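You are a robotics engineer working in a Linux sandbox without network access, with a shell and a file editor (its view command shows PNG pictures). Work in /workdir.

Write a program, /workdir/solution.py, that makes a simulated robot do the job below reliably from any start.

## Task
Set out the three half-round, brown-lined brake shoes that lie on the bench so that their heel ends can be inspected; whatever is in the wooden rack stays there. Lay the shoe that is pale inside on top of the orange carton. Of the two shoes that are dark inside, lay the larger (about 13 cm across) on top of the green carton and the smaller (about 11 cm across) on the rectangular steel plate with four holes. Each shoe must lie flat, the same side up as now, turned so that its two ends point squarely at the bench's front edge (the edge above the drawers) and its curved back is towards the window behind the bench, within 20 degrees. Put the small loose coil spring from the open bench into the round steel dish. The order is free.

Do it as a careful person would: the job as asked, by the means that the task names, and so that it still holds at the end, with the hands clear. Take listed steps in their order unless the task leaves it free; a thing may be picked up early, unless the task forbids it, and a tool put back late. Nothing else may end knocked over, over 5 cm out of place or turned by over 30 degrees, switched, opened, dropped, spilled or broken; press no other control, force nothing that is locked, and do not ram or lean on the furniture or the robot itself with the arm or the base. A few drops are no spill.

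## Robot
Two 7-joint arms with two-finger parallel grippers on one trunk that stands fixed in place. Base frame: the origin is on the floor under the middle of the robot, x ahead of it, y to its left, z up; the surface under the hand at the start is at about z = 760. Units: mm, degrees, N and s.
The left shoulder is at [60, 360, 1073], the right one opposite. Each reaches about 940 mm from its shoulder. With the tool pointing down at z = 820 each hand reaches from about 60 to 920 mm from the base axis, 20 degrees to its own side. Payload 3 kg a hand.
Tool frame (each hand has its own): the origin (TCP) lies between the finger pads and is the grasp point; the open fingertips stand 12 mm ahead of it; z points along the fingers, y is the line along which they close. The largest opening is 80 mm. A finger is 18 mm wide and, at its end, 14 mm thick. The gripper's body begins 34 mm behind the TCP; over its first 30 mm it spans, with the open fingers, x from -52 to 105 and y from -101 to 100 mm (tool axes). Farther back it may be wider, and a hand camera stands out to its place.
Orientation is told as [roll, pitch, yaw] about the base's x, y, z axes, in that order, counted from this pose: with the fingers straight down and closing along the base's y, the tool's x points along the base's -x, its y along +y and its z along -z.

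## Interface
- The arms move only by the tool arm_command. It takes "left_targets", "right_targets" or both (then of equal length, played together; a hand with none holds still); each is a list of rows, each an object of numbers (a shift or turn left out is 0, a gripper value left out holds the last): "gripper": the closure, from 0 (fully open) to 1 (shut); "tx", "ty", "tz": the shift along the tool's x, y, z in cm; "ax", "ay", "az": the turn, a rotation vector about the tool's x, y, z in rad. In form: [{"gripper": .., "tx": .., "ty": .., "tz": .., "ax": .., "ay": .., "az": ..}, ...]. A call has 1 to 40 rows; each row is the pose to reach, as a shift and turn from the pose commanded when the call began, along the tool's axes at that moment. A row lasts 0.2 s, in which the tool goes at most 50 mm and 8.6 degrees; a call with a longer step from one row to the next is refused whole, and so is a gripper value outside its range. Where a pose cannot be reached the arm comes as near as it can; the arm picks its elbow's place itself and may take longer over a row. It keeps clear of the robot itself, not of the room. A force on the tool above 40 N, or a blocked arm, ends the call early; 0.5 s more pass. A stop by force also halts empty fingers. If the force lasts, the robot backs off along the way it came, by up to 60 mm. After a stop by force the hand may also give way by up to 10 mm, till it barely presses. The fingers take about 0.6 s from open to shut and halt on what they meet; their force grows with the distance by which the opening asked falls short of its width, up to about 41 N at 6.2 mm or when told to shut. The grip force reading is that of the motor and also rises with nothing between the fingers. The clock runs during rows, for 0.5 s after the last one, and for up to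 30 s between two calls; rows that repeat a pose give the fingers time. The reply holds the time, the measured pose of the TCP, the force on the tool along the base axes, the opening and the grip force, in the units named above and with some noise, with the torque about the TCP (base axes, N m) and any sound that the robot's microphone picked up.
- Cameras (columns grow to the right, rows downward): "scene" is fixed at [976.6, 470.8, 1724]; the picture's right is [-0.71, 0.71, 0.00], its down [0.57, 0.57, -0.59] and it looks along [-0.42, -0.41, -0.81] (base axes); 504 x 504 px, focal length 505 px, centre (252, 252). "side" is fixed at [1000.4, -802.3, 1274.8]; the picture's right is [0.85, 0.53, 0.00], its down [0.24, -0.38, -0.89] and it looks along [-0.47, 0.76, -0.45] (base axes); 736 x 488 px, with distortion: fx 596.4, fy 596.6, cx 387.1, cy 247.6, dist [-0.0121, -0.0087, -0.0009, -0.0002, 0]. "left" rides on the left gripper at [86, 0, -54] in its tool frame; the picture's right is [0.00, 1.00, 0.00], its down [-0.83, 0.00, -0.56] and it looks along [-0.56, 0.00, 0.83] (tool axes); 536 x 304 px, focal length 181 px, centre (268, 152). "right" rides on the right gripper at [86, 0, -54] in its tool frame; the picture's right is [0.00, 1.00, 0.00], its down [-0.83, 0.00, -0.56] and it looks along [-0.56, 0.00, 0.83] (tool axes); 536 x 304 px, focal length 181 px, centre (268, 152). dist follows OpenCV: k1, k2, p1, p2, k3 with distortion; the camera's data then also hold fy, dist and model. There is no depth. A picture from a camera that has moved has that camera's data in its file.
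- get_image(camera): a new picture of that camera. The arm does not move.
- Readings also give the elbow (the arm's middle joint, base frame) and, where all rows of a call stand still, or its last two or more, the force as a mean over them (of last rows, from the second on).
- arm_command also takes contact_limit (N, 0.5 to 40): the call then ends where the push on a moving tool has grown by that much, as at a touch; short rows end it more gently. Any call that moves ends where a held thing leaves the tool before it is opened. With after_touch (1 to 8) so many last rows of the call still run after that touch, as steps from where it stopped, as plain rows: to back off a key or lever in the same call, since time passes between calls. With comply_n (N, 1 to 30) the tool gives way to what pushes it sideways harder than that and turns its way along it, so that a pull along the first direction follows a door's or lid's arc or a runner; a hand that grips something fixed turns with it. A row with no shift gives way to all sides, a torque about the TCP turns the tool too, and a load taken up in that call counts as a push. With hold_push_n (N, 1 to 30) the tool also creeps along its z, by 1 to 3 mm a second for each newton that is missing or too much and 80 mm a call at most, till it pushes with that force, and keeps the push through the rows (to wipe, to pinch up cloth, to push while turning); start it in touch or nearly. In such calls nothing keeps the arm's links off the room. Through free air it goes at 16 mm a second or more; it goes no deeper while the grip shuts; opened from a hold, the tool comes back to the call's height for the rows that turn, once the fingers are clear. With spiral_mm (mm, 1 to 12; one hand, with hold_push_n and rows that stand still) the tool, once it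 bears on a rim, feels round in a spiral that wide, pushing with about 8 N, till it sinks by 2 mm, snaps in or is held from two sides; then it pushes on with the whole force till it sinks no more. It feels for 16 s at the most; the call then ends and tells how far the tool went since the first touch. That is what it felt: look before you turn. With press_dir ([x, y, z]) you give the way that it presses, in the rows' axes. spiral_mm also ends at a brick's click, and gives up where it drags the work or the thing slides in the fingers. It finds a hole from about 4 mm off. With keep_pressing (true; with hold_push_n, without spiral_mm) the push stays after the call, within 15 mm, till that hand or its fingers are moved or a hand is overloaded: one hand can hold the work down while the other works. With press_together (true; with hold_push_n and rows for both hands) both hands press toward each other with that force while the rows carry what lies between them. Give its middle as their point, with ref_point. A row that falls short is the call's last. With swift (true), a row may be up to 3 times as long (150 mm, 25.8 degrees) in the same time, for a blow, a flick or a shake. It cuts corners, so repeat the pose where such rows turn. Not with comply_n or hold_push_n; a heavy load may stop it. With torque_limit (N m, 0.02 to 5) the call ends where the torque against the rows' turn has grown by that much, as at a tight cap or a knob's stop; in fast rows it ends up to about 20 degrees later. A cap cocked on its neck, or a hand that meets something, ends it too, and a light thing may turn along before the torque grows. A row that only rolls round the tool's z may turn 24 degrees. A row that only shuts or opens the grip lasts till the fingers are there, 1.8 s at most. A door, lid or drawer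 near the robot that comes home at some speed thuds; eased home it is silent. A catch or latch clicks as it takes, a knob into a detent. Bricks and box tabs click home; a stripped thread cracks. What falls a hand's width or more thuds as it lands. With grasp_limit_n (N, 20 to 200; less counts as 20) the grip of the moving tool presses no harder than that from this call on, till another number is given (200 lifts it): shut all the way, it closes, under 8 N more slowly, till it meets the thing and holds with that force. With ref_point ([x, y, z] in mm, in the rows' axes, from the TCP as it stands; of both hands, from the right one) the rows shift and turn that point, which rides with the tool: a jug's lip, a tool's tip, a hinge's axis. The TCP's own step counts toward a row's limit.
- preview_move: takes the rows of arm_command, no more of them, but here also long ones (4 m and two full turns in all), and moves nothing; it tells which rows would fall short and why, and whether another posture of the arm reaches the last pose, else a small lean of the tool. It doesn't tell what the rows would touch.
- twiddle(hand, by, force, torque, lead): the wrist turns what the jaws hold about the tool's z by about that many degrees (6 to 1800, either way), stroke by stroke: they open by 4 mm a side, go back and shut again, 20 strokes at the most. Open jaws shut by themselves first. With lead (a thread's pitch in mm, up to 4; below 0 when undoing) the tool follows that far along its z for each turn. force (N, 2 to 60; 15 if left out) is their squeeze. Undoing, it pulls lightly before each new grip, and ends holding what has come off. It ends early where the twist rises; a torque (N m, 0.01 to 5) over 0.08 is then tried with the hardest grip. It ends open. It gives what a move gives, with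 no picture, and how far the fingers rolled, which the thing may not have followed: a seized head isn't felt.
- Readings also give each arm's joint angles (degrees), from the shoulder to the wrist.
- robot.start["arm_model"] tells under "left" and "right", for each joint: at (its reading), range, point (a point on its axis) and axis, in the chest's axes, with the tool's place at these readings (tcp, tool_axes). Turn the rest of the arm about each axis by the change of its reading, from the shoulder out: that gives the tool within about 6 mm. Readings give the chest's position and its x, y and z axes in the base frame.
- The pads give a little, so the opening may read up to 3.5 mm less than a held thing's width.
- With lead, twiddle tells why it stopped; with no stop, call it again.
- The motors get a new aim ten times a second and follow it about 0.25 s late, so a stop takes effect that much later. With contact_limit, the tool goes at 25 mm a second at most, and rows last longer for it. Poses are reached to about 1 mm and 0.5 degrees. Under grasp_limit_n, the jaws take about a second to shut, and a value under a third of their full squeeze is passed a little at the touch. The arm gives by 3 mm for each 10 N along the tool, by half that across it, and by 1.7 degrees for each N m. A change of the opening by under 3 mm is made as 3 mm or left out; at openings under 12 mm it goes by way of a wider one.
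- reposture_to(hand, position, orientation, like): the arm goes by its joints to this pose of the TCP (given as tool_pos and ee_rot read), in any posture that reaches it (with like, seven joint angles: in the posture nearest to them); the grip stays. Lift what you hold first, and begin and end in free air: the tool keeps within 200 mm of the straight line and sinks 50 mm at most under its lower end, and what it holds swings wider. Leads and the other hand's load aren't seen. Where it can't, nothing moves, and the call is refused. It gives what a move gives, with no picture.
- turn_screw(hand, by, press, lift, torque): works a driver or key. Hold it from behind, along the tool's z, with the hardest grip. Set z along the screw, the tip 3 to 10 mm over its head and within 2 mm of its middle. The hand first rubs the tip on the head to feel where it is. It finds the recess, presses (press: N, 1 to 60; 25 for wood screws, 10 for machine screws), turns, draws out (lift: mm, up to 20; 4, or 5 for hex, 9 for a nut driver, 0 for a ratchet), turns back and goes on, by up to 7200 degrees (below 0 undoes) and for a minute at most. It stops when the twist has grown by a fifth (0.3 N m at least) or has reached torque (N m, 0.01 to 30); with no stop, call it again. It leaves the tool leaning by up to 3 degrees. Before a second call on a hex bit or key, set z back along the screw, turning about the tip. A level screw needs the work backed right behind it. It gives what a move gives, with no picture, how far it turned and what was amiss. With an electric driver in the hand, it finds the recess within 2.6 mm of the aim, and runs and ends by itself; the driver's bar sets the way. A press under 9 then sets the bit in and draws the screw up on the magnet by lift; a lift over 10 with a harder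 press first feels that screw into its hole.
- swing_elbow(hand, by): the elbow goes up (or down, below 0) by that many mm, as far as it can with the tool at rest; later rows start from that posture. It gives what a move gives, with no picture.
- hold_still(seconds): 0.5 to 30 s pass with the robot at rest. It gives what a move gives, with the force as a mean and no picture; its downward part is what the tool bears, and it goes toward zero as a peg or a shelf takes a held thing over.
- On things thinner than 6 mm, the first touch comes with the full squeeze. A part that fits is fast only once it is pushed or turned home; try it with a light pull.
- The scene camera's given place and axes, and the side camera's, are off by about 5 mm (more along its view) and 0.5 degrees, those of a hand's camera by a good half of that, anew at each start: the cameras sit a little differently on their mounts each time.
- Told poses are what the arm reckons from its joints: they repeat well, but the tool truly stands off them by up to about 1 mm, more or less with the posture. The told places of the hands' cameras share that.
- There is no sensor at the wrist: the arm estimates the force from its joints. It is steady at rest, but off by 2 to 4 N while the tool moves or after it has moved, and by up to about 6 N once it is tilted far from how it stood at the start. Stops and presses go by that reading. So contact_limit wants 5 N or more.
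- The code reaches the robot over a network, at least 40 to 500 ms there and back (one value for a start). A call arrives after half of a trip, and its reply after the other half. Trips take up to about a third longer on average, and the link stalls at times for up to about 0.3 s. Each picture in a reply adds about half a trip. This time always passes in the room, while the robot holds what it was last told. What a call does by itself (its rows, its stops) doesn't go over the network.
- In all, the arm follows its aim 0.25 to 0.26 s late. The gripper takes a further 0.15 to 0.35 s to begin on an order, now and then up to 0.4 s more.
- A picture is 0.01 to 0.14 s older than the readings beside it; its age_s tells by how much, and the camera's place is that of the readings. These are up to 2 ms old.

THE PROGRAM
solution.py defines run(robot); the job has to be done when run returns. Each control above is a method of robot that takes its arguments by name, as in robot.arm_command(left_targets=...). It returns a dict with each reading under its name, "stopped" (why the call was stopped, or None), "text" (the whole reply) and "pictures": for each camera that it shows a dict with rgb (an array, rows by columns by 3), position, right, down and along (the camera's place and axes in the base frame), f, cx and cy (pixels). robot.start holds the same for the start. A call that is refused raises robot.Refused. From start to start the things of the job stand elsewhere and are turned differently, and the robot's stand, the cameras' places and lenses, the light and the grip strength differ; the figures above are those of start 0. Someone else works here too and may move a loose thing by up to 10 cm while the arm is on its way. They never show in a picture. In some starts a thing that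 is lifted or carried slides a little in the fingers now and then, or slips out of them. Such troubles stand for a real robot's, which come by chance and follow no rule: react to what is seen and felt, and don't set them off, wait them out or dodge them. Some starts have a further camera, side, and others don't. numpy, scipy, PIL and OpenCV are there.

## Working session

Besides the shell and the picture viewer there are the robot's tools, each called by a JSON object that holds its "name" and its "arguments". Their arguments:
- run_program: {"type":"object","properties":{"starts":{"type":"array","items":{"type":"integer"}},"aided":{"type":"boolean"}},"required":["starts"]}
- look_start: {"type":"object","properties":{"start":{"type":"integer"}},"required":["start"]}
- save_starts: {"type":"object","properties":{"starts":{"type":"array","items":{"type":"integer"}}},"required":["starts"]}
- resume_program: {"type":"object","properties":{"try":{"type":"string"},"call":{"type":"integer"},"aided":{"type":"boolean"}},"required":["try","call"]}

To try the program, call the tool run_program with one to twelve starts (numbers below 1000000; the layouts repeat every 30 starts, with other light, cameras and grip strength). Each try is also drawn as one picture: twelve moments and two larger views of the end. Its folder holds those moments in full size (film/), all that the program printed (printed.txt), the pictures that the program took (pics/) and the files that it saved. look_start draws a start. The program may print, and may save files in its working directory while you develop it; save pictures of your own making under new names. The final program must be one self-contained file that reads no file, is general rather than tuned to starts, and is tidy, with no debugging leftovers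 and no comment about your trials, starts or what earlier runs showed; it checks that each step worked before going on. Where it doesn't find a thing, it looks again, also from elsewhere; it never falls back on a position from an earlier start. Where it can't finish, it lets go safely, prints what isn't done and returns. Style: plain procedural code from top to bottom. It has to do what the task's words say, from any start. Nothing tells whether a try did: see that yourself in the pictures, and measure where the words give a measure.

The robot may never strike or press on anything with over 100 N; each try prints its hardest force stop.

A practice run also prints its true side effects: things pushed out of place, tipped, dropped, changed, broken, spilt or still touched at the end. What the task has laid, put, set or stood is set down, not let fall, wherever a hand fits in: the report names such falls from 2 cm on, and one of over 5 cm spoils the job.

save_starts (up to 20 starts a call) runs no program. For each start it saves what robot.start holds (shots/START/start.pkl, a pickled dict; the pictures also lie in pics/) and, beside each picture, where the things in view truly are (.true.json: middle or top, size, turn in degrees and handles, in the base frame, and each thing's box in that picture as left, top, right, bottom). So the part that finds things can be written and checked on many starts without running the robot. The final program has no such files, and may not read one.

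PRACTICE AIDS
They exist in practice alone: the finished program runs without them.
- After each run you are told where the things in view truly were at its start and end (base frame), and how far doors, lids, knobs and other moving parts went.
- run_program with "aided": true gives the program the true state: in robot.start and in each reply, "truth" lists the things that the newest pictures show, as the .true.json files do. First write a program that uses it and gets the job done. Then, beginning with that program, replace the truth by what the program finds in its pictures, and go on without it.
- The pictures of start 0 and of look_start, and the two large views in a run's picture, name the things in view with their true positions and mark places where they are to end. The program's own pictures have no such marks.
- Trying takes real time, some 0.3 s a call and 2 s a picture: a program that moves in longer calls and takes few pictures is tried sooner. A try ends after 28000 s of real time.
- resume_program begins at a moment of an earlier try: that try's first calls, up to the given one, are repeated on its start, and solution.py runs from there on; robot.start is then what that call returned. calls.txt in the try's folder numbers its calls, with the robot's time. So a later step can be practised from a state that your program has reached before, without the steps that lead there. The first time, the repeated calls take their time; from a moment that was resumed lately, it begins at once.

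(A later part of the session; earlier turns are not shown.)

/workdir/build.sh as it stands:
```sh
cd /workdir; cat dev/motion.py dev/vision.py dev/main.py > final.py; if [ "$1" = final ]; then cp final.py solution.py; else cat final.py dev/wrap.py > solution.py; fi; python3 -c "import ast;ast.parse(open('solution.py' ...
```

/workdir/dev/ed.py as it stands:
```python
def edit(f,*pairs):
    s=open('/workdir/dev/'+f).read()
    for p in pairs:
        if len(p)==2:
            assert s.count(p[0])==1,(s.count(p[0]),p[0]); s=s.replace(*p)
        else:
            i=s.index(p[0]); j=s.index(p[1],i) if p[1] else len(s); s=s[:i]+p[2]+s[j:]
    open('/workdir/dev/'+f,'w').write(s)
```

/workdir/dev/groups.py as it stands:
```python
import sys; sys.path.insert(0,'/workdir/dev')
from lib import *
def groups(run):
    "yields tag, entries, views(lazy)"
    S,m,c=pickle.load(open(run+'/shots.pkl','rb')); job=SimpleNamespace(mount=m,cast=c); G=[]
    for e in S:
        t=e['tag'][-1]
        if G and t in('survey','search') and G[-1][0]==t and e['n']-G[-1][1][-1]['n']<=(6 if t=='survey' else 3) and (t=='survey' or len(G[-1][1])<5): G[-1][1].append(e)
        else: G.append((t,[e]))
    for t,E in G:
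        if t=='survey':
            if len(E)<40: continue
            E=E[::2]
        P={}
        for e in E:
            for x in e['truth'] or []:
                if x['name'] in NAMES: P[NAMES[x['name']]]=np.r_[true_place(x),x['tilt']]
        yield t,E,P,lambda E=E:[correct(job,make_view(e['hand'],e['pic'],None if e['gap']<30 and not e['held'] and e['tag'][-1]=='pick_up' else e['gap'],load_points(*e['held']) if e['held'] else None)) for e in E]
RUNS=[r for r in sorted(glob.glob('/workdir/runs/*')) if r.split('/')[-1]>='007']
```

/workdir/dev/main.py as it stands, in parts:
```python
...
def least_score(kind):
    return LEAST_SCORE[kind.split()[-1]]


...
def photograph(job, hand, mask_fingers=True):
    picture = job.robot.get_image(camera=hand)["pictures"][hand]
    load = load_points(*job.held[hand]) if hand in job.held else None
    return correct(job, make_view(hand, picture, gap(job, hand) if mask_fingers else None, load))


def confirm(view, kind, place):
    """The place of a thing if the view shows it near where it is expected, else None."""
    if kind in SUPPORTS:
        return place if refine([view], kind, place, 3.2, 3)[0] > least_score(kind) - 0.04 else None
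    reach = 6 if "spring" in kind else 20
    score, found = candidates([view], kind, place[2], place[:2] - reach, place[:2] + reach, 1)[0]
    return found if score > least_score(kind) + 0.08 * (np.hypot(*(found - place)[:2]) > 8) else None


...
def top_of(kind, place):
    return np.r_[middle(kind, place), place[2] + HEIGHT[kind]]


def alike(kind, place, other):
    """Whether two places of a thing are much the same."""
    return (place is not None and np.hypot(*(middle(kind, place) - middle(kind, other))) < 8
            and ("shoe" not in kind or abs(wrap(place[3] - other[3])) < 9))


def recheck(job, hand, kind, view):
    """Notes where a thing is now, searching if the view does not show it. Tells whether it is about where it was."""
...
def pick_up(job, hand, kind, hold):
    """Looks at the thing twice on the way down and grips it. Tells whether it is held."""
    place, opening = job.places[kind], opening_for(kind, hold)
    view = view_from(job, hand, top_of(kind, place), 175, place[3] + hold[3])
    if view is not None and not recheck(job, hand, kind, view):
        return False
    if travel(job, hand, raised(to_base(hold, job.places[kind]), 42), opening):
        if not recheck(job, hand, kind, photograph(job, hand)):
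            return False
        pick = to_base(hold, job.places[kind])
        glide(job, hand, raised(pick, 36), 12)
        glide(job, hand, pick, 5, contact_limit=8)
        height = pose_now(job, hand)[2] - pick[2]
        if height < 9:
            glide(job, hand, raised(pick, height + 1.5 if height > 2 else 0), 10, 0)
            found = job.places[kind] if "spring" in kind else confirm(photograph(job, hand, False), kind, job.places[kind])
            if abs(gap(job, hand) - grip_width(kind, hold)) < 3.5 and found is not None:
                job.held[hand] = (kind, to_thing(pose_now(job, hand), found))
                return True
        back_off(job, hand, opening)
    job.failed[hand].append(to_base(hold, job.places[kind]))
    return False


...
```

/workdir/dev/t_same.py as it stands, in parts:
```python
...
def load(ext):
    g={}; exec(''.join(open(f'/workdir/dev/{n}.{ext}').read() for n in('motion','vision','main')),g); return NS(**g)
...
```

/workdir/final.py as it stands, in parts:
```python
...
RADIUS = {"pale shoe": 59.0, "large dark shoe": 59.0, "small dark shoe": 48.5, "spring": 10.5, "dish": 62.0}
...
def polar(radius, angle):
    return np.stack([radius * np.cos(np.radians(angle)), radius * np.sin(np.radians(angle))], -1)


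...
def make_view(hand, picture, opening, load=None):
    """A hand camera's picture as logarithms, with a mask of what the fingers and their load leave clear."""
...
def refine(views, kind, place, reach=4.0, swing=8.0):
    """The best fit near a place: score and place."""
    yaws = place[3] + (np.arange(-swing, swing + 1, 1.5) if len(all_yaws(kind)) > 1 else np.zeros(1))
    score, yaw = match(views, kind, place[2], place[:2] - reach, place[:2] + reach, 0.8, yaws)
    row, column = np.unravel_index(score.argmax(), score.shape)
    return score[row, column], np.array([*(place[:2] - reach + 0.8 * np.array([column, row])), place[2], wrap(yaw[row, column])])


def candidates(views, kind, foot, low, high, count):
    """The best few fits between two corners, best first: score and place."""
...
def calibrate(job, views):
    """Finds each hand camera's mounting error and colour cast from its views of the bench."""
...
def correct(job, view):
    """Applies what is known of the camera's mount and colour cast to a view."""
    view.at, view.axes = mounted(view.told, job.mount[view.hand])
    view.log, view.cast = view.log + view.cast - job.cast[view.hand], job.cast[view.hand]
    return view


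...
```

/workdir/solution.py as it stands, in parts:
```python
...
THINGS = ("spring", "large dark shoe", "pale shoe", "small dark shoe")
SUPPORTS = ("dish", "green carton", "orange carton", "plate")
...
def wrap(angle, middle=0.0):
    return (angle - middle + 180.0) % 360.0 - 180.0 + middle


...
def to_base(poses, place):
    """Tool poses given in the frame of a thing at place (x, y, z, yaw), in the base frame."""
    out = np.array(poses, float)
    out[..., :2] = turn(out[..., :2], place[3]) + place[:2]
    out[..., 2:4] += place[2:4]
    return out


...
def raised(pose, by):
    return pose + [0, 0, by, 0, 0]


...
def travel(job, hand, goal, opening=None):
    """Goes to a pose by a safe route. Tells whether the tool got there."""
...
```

```bash
cd /workdir/runs && cat 015_start5*/printed.txt | wc -c; python3 - <<'E'
import cv2,glob,json,os,numpy as np
rows=[]
for s in (51,55,56,58,59):
    F=sorted(glob.glob(f'015_start{s}/pics/*.png'),key=lambda f:int(os.path.basename(f).split('_')[0]))[58:]
    A=[json.load(open(f[:-4]+'.json')) for f in F]
    if s==51: print(list(A[0])[:12])
    ims=[]
    for f in F:
        im=cv2.resize(cv2.imread(f),(190,108),interpolation=cv2.INTER_AREA); cv2.putText(im,f"{s}:{os.path.basename(f).split('_')[0]}",(2,12),0,.42,(0,255,255),1); ims.append(im)
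    ims+=[0*ims[0]]*(-len(ims)%10)
    rows.append(np.vstack([np.hstack(ims[i:i+10]) for i in range(0,len(ims),10)])); print(s,len(F))
cv2.imwrite('/tmp/a.png',np.vstack(rows[:3])); cv2.imwrite('/tmp/b.png',np.vstack(rows[3:]))
E
```

```text
0
['position', 'right', 'down', 'along', 'f', 'cx', 'cy', 'age_s']
51 34
55 44
56 63
58 53
59 42
```

View /tmp/a.png

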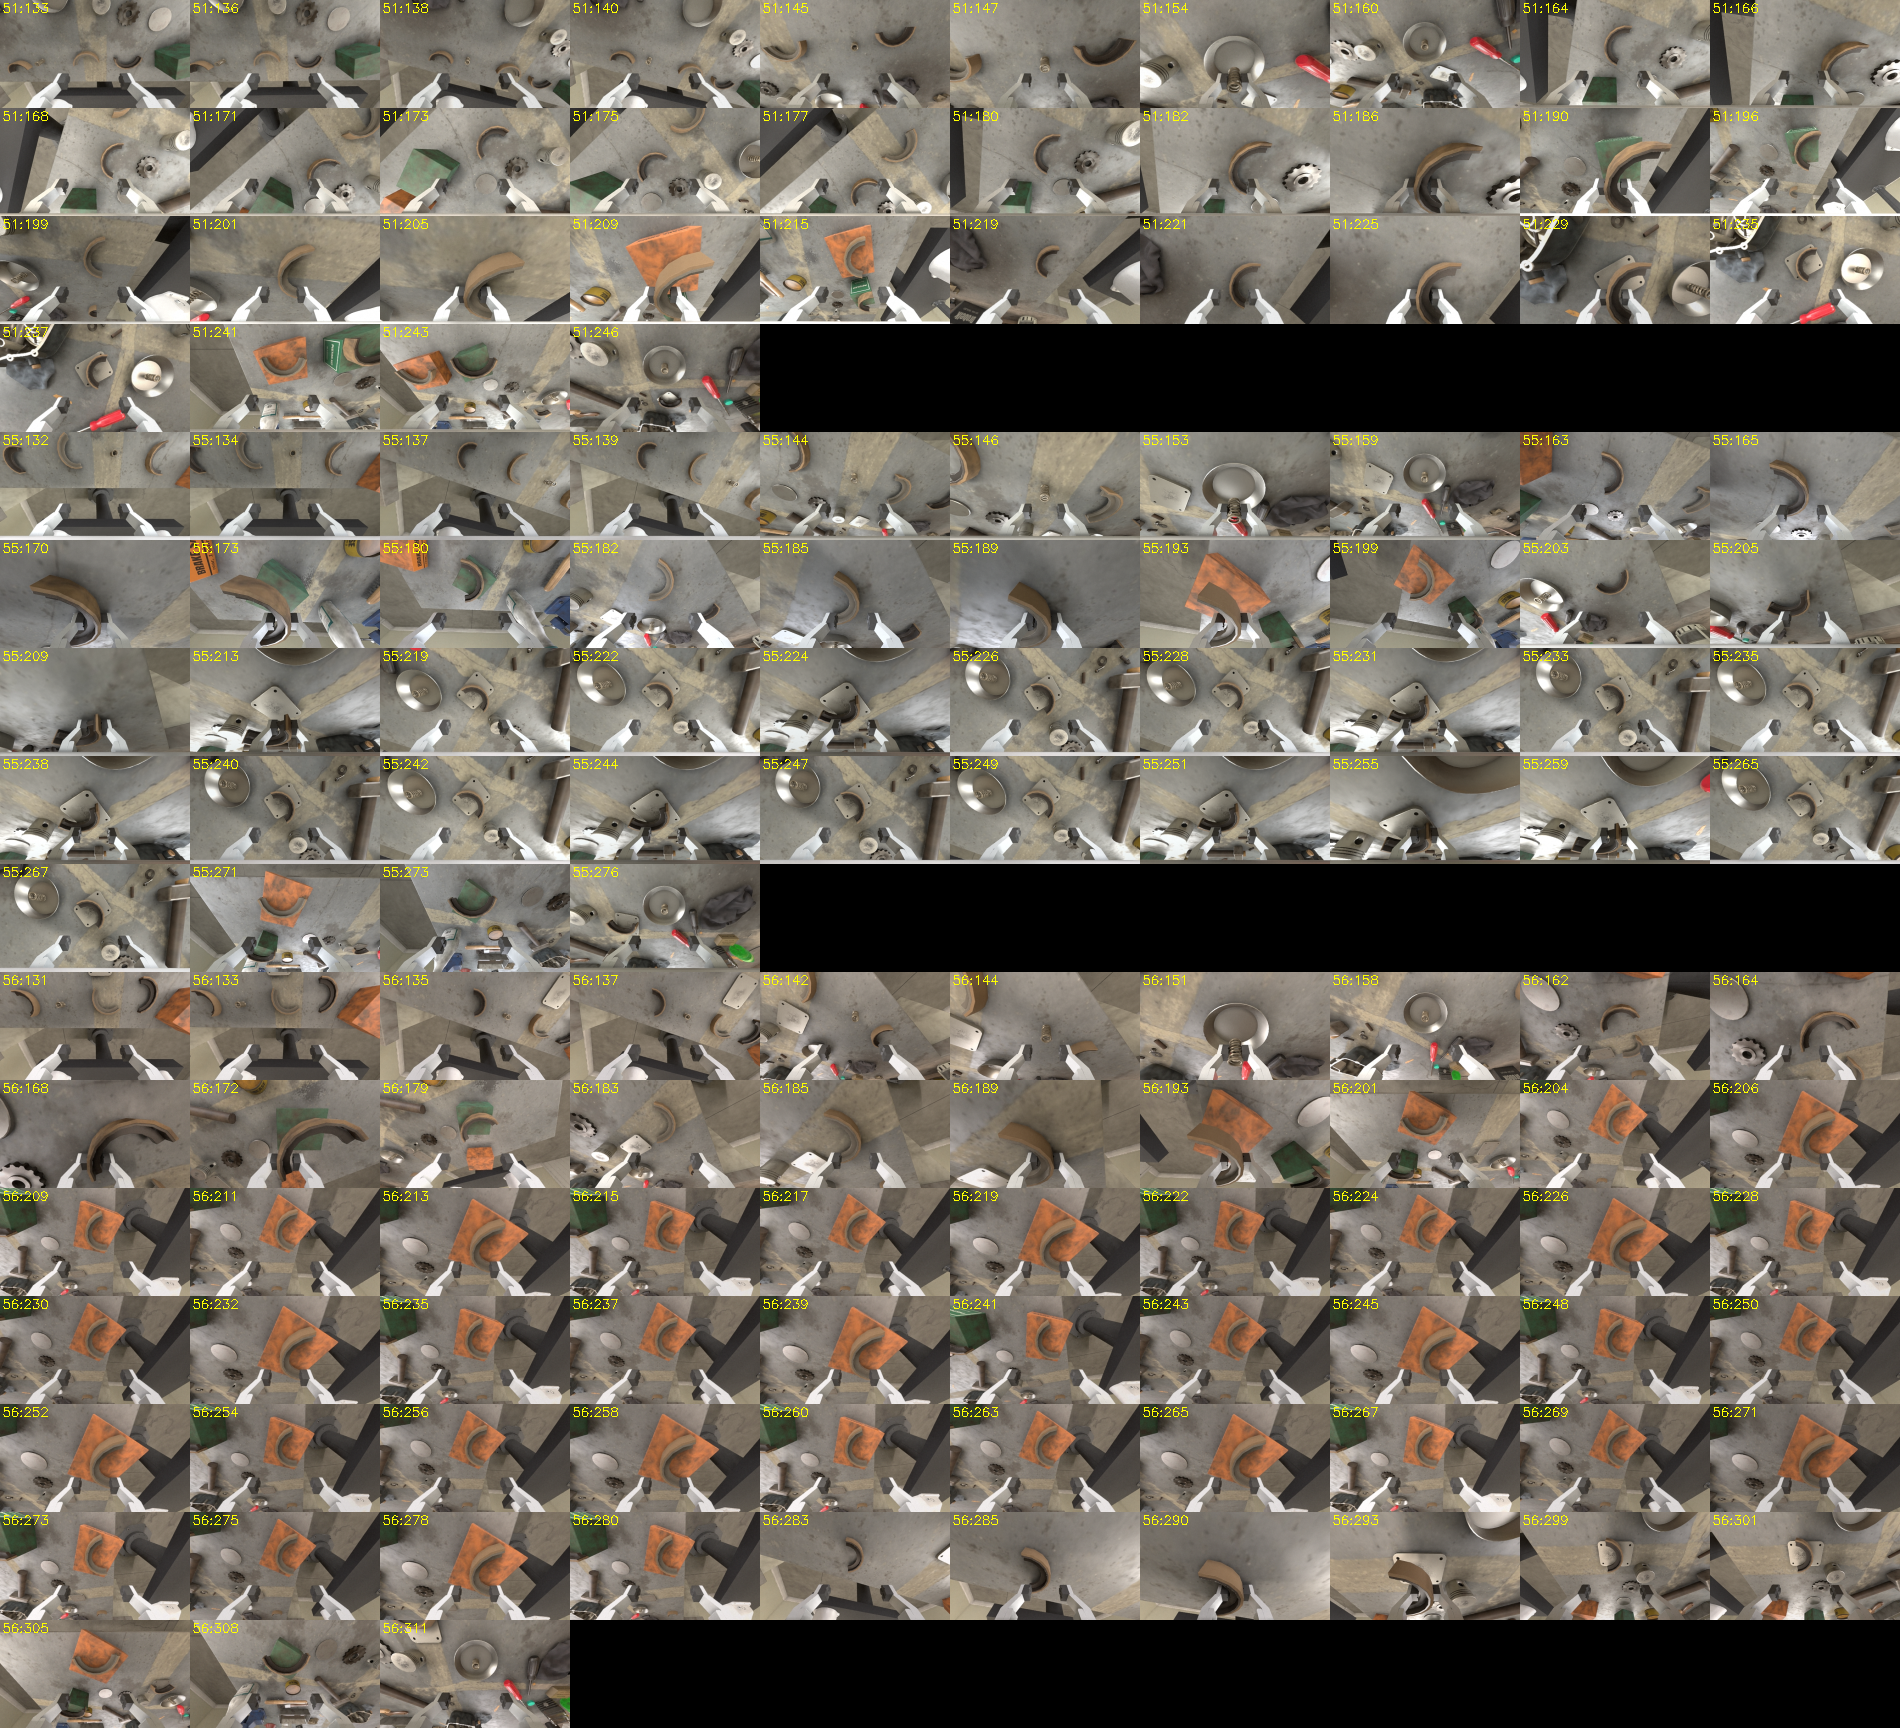

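View /tmp/b.png

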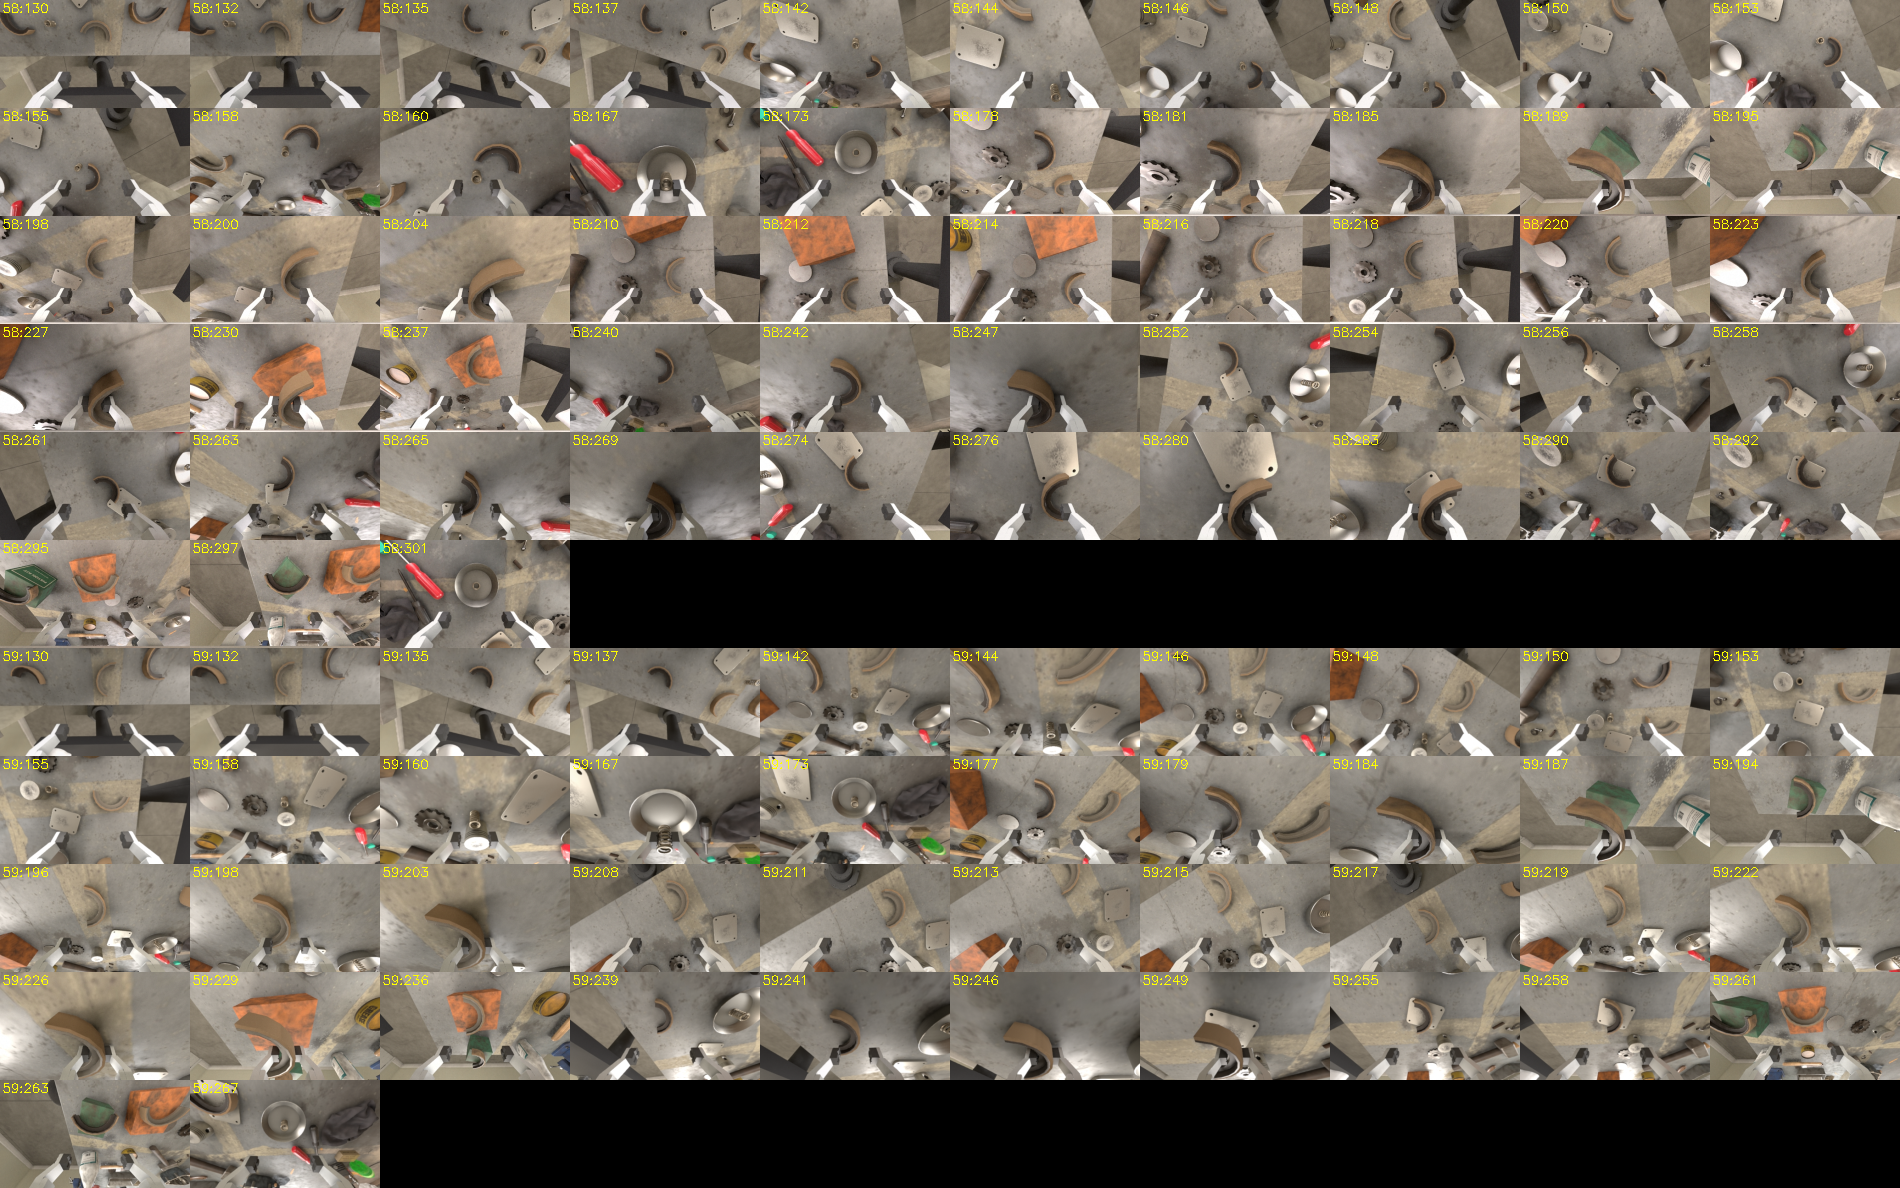

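```bash
cd /workdir/dev && cat > t_osc.py <<'E'
from lib import *
import json
def loadrun(s):
    F=sorted(glob.glob(f'/workdir/runs/015_start{s}/pics/*_[lr]*.png'),key=lambda f:int(os.path.basename(f).split('_')[0])); D={}
    for f in F:
        n,h=os.path.basename(f)[:-4].split('_')
        if int(n)>3: D[int(n)]=(h,dict(json.load(open(f[:-4]+'.json')),rgb=cv2.imread(f)[...,::-1].copy()))
    job=SimpleNamespace(mount={},cast={}); f=f'/tmp/M{s}.pkl'
    if os.path.exists(f): job.mount,job.cast=pickle.load(open(f,'rb'))
    else: calibrate(job,[make_view(*D[n],80) for n in list(D)[:58:2]]); pickle.dump((job.mount,job.cast),open(f,'wb'))
    return lambda n,g=80:correct(job,make_view(*D[n],g))
if __name__=='__main__':
  for s,k,c,z,yaw,ns in((56,'pale shoe',(527,-247),830,4,[(201,80),(204,80),(206,44),(209,80),(211,80),(213,44),(215,80),(305,80)]),(55,'small dark shoe',(847,143),768,-7,[(219,80),(222,80),(224,44),(226,80),(228,80),(231,44),(233,80),(249,80),(251,44),(265,80)])):
    V=loadrun(s); p=np.r_[np.array(c)-polar(RADIUS[k]*.56-1.7,yaw),z,yaw]; print(s,'true end',p.round(1))
    for n,g in ns:
        v=V(n,g); sc,f=candidates([v],k,z,p[:2]-20,p[:2]+20,1)[0]
        print(n,round(sc,2),f.round(1),'profile',[round(refine([v],k,f*[1,1,1,0]+[0,0,0,y],1.6,0)[0],2) for y in yaw+np.arange(-16,17,4)])
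E
python3 t_osc.py | sed 's/np.float64(\([^)]*\))/\1/g'; python3 - <<'E'
import cv2,glob,numpy as np
cv2.imwrite('/tmp/v.png',np.vstack([np.hstack([cv2.imread(glob.glob(f'/workdir/runs/015_start{s}/pics/{n}_*.png')[0])[:,90:450] for n in ns]) for s,ns in((56,(201,204,206,209)),(55,(219,222,224,226)))]))
E
```

```text
56 true end [ 495.7 -249.2  830.     4. ]
201 0.63 [ 497.3 -249.2  830.     9. ] profile [0.51, 0.53, 0.57, 0.61, 0.62, 0.63, 0.62, 0.59, 0.56]
204 0.68 [ 494.9 -250.8  830.     1. ] profile [0.59, 0.63, 0.65, 0.67, 0.68, 0.66, 0.63, 0.6, 0.58]
206 0.61 [ 494.9 -250.8  830.    -8.5] profile [0.61, 0.6, 0.6, 0.6, 0.6, 0.59, 0.59, 0.57, 0.55]
209 0.62 [ 494.9 -250.8  830.     4. ] profile [0.56, 0.58, 0.59, 0.61, 0.62, 0.61, 0.59, 0.57, 0.55]
211 0.64 [ 494.9 -250.8  830.     1. ] profile [0.61, 0.63, 0.63, 0.64, 0.64, 0.62, 0.6, 0.58, 0.56]
213 0.63 [ 494.9 -250.8  830.    -8.5] profile [0.62, 0.62, 0.62, 0.62, 0.61, 0.61, 0.6, 0.58, 0.57]
215 0.6 [ 494.9 -250.8  830.     5.5] profile [0.55, 0.56, 0.58, 0.58, 0.6, 0.59, 0.56, 0.55, 0.53]
305 0.65 [ 495.7 -250.   830.     4.5] profile [0.52, 0.54, 0.59, 0.62, 0.64, 0.64, 0.62, 0.59, 0.56]
55 true end [821.7 146.1 768.   -7. ]
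219 0.64 [823.3 143.7 768.  -18. ] profile [0.62, 0.64, 0.64, 0.62, 0.6, 0.58, 0.57, 0.56, 0.55]
222 0.62 [823.3 144.5 768.  -18. ] profile [0.6, 0.62, 0.62, 0.61, 0.59, 0.59, 0.58, 0.59, 0.58]
224 0.53 [822.5 146.9 768.   -7.5] profile [0.49, 0.52, 0.52, 0.52, 0.53, 0.53, 0.52, 0.51, 0.5]
226 0.59 [823.3 143.7 768.  -18. ] profile [0.57, 0.59, 0.59, 0.57, 0.54, 0.53, 0.52, 0.51, 0.5]
228 0.63 [824.1 144.5 768.  -18. ] profile [0.6, 0.62, 0.63, 0.62, 0.61, 0.59, 0.58, 0.57, 0.56]
231 0.55 [821.7 146.9 768.  -10.5] profile [0.49, 0.52, 0.54, 0.54, 0.55, 0.54, 0.53, 0.52, 0.5]
233 0.6 [823.3 144.5 768.  -16.5] profile [0.57, 0.59, 0.6, 0.59, 0.56, 0.54, 0.53, 0.51, 0.51]
249 0.62 [823.3 144.5 768.  -18. ] profile [0.6, 0.61, 0.61, 0.6, 0.58, 0.57, 0.57, 0.57, 0.56]
251 0.54 [821.7 146.9 768.  -12. ] profile [0.49, 0.52, 0.53, 0.53, 0.53, 0.53, 0.52, 0.52, 0.51]
265 0.64 [823.3 146.9 768.   -8.5] profile [0.55, 0.57, 0.6, 0.63, 0.64, 0.63, 0.62, 0.6, 0.58]
```

View /tmp/v.png

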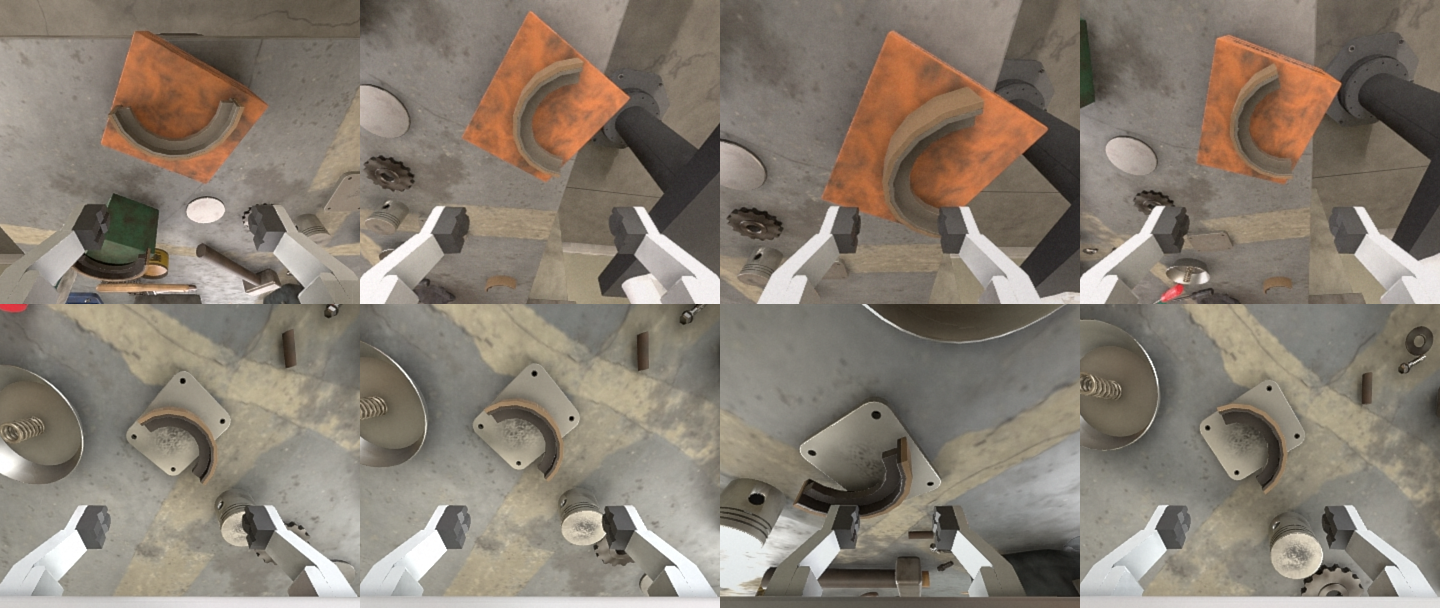

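```bash
cd /workdir && cp solution.py solution_passed_run015.py && cd dev && python3 - <<'E'
from ed import edit
edit('main.py',
('''    """The place of a thing if the view shows it near where it is expected, else None."""
    if kind in SUPPORTS:
        return place if refine([view], kind, place, 3.2, 3)[0] > least_score(kind) - 0.04 else None
    reach = 6 if "spring" in kind else 20
    score, found = candidates([view], kind, place[2], place[:2] - reach, place[:2] + reach, 1)[0]
''','''    """The place of a thing if the view shows it near where it is expected, else None. A doubtful view leaves it there."""
    score, found = refine([view], kind, place, 3.2, 4.5)
    if kind in SUPPORTS:
        return place if score > least_score(kind) - 0.04 else None
    reach = 6 if "spring" in kind else 20
    rival = candidates([view], kind, place[2], place[:2] - reach, place[:2] + reach, 1)[0]
    if rival[0] > score + 0.025:
        score, found = rival
'''),
('''    if view is not None and not recheck(job, hand, kind, view):
        return False
    if travel(job, hand, raised(to_base(hold, job.places[kind]), 42), opening):
        if not recheck(job, hand, kind, photograph(job, hand)):
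            return False
''','''    if ((view is None or recheck(job, hand, kind, view))
            and travel(job, hand, raised(to_base(hold, job.places[kind]), 42), opening)
            and recheck(job, hand, kind, photograph(job, hand))):
'''),
('''    job.failed[hand].append(to_base(hold, job.places[kind]))
''','''    job.failed[hand].append(to_base(hold, place))
'''))
E
sed -n '/^def pick_up/,/^def best_end/p' main.py; cat > t_conf.py <<'E'
from groups import *
from t_osc import loadrun
V=loadrun(56); p=np.array([496,-249,830,0.])
for n,g in[(201,80),(204,80),(206,44),(209,80),(211,80),(213,44)]: p=confirm(V(n,g),'pale shoe',p); print(n,p.round(1),end=' ')
out=[]
for run in [r for r in RUNS if r.split('/')[-1][:3]==sys.argv[1]]:
    for t,E,P,V in groups(run):
        e=E[0]
        if t not in('pick_up','inspect') or e['held']: continue
        c=e['tool'][0]; ks=[k for k in e['places'] if k in THINGS and k in P]
        cam=np.array(e['pic']['position']); al=np.array(e['pic']['along'])
        k=min(ks,key=lambda k:np.linalg.norm(np.cross(top_of(k,e['places'][k])-c,e['tool'][1][:,2])))
        p=e['places'][k]
        if not alike(k,p,P[k][:4]) or P[k][4]>5: continue
        v=V()[0]; new=confirm(v,k,p); r=6 if k=='spring' else 20; old=candidates([v],k,p[2],p[:2]-r,p[:2]+r,1)[0][1]
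        if new is not None: out.append([k!='spring',*[x for f in(old,new) for x in(np.hypot(*(f-P[k][:4])[:2]),abs(wrap(f[3]-P[k][3]))*(k!='spring'))]])
        else: print('none',run[-7:],e['n'],k)
A=np.array(out,float)
for s in(1,0): B=A[A[:,0]==s,1:]; print('\n',len(B),'old mm,deg new mm,deg: mean',B.mean(0).round(2),'max',B.max(0).round(1))
E
OMP_NUM_THREADS=1 timeout 560 python3 t_conf.py 012
```

```text
def pick_up(job, hand, kind, hold):
    """Looks at the thing twice on the way down and grips it. Tells whether it is held."""
    place, opening = job.places[kind], opening_for(kind, hold)
    view = view_from(job, hand, top_of(kind, place), 175, place[3] + hold[3])
    if ((view is None or recheck(job, hand, kind, view))
            and travel(job, hand, raised(to_base(hold, job.places[kind]), 42), opening)
            and recheck(job, hand, kind, photograph(job, hand))):
        pick = to_base(hold, job.places[kind])
        glide(job, hand, raised(pick, 36), 12)
        glide(job, hand, pick, 5, contact_limit=8)
        height = pose_now(job, hand)[2] - pick[2]
        if height < 9:
            glide(job, hand, raised(pick, height + 1.5 if height > 2 else 0), 10, 0)
            found = job.places[kind] if "spring" in kind else confirm(photograph(job, hand, False), kind, job.places[kind])
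            if abs(gap(job, hand) - grip_width(kind, hold)) < 3.5 and found is not None:
                job.held[hand] = (kind, to_thing(pose_now(job, hand), found))
                return True
        back_off(job, hand, opening)
    job.failed[hand].append(to_base(hold, place))
    return False


def best_end(job, hand, ends):
201 [ 496.8 -249.   830.     4.5] 204 [ 495.2 -250.6  830.     3. ] 206 [ 495.2 -251.4  830.     1.5] 209 [ 495.2 -250.6  830.     4.5] 211 [ 495.2 -251.4  830.     1.5] 213 [ 495.2 -250.6  830.    -1.5] none start46 141 pale shoe
none start46 143 pale shoe

 205 old mm,deg new mm,deg: mean [1.44 1.53 1.41 1.35] max [ 5.1 48.   3.7 41. ]

 45 old mm,deg new mm,deg: mean [1.36 0.   1.35 0.  ] max [2.4 0.  2.3 0. ]
```

```bash
cd /workdir/dev && sed -i "s/^        if new is not None: out.append/        if new is not None and k!='spring' and abs(wrap(new[3]-P[k][3]))>5: print('\\\\nbig',run[-7:],e['n'],k,t,round(abs(wrap(new[3]-P[k][3]))),'fallen spring' in e['places'],end='')\n&/" t_conf.py && OMP_NUM_THREADS=1 timeout 560 python3 t_conf.py 012 | tail -n +2; grep -n 'n 1[34][0-9]$' ../runs/012_start46/log.txt | cut -c1-110; cd .. && bash build.sh final && md5sum solution.py
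```

```text
big start42 169 large dark shoe inspect 6 False
big start43 161 pale shoe pick_up 6 Falsenone start46 141 pale shoe
none start46 143 pale shoe

big start46 253 small dark shoe inspect 41 True
 205 old mm,deg new mm,deg: mean [1.44 1.53 1.41 1.35] max [ 5.1 48.   3.7 41. ]

 45 old mm,deg new mm,deg: mean [1.36 0.   1.35 0.  ] max [2.4 0.  2.3 0. ]
25: > pick_up left fallen spring [-0.0 0.0 14.5 180 0.0] n 139
29: > carry left [677 275 764 140] True n 146
1043 solution.py
ded5f81f690ec6ef047aa980a0b1b766  solution.py
```

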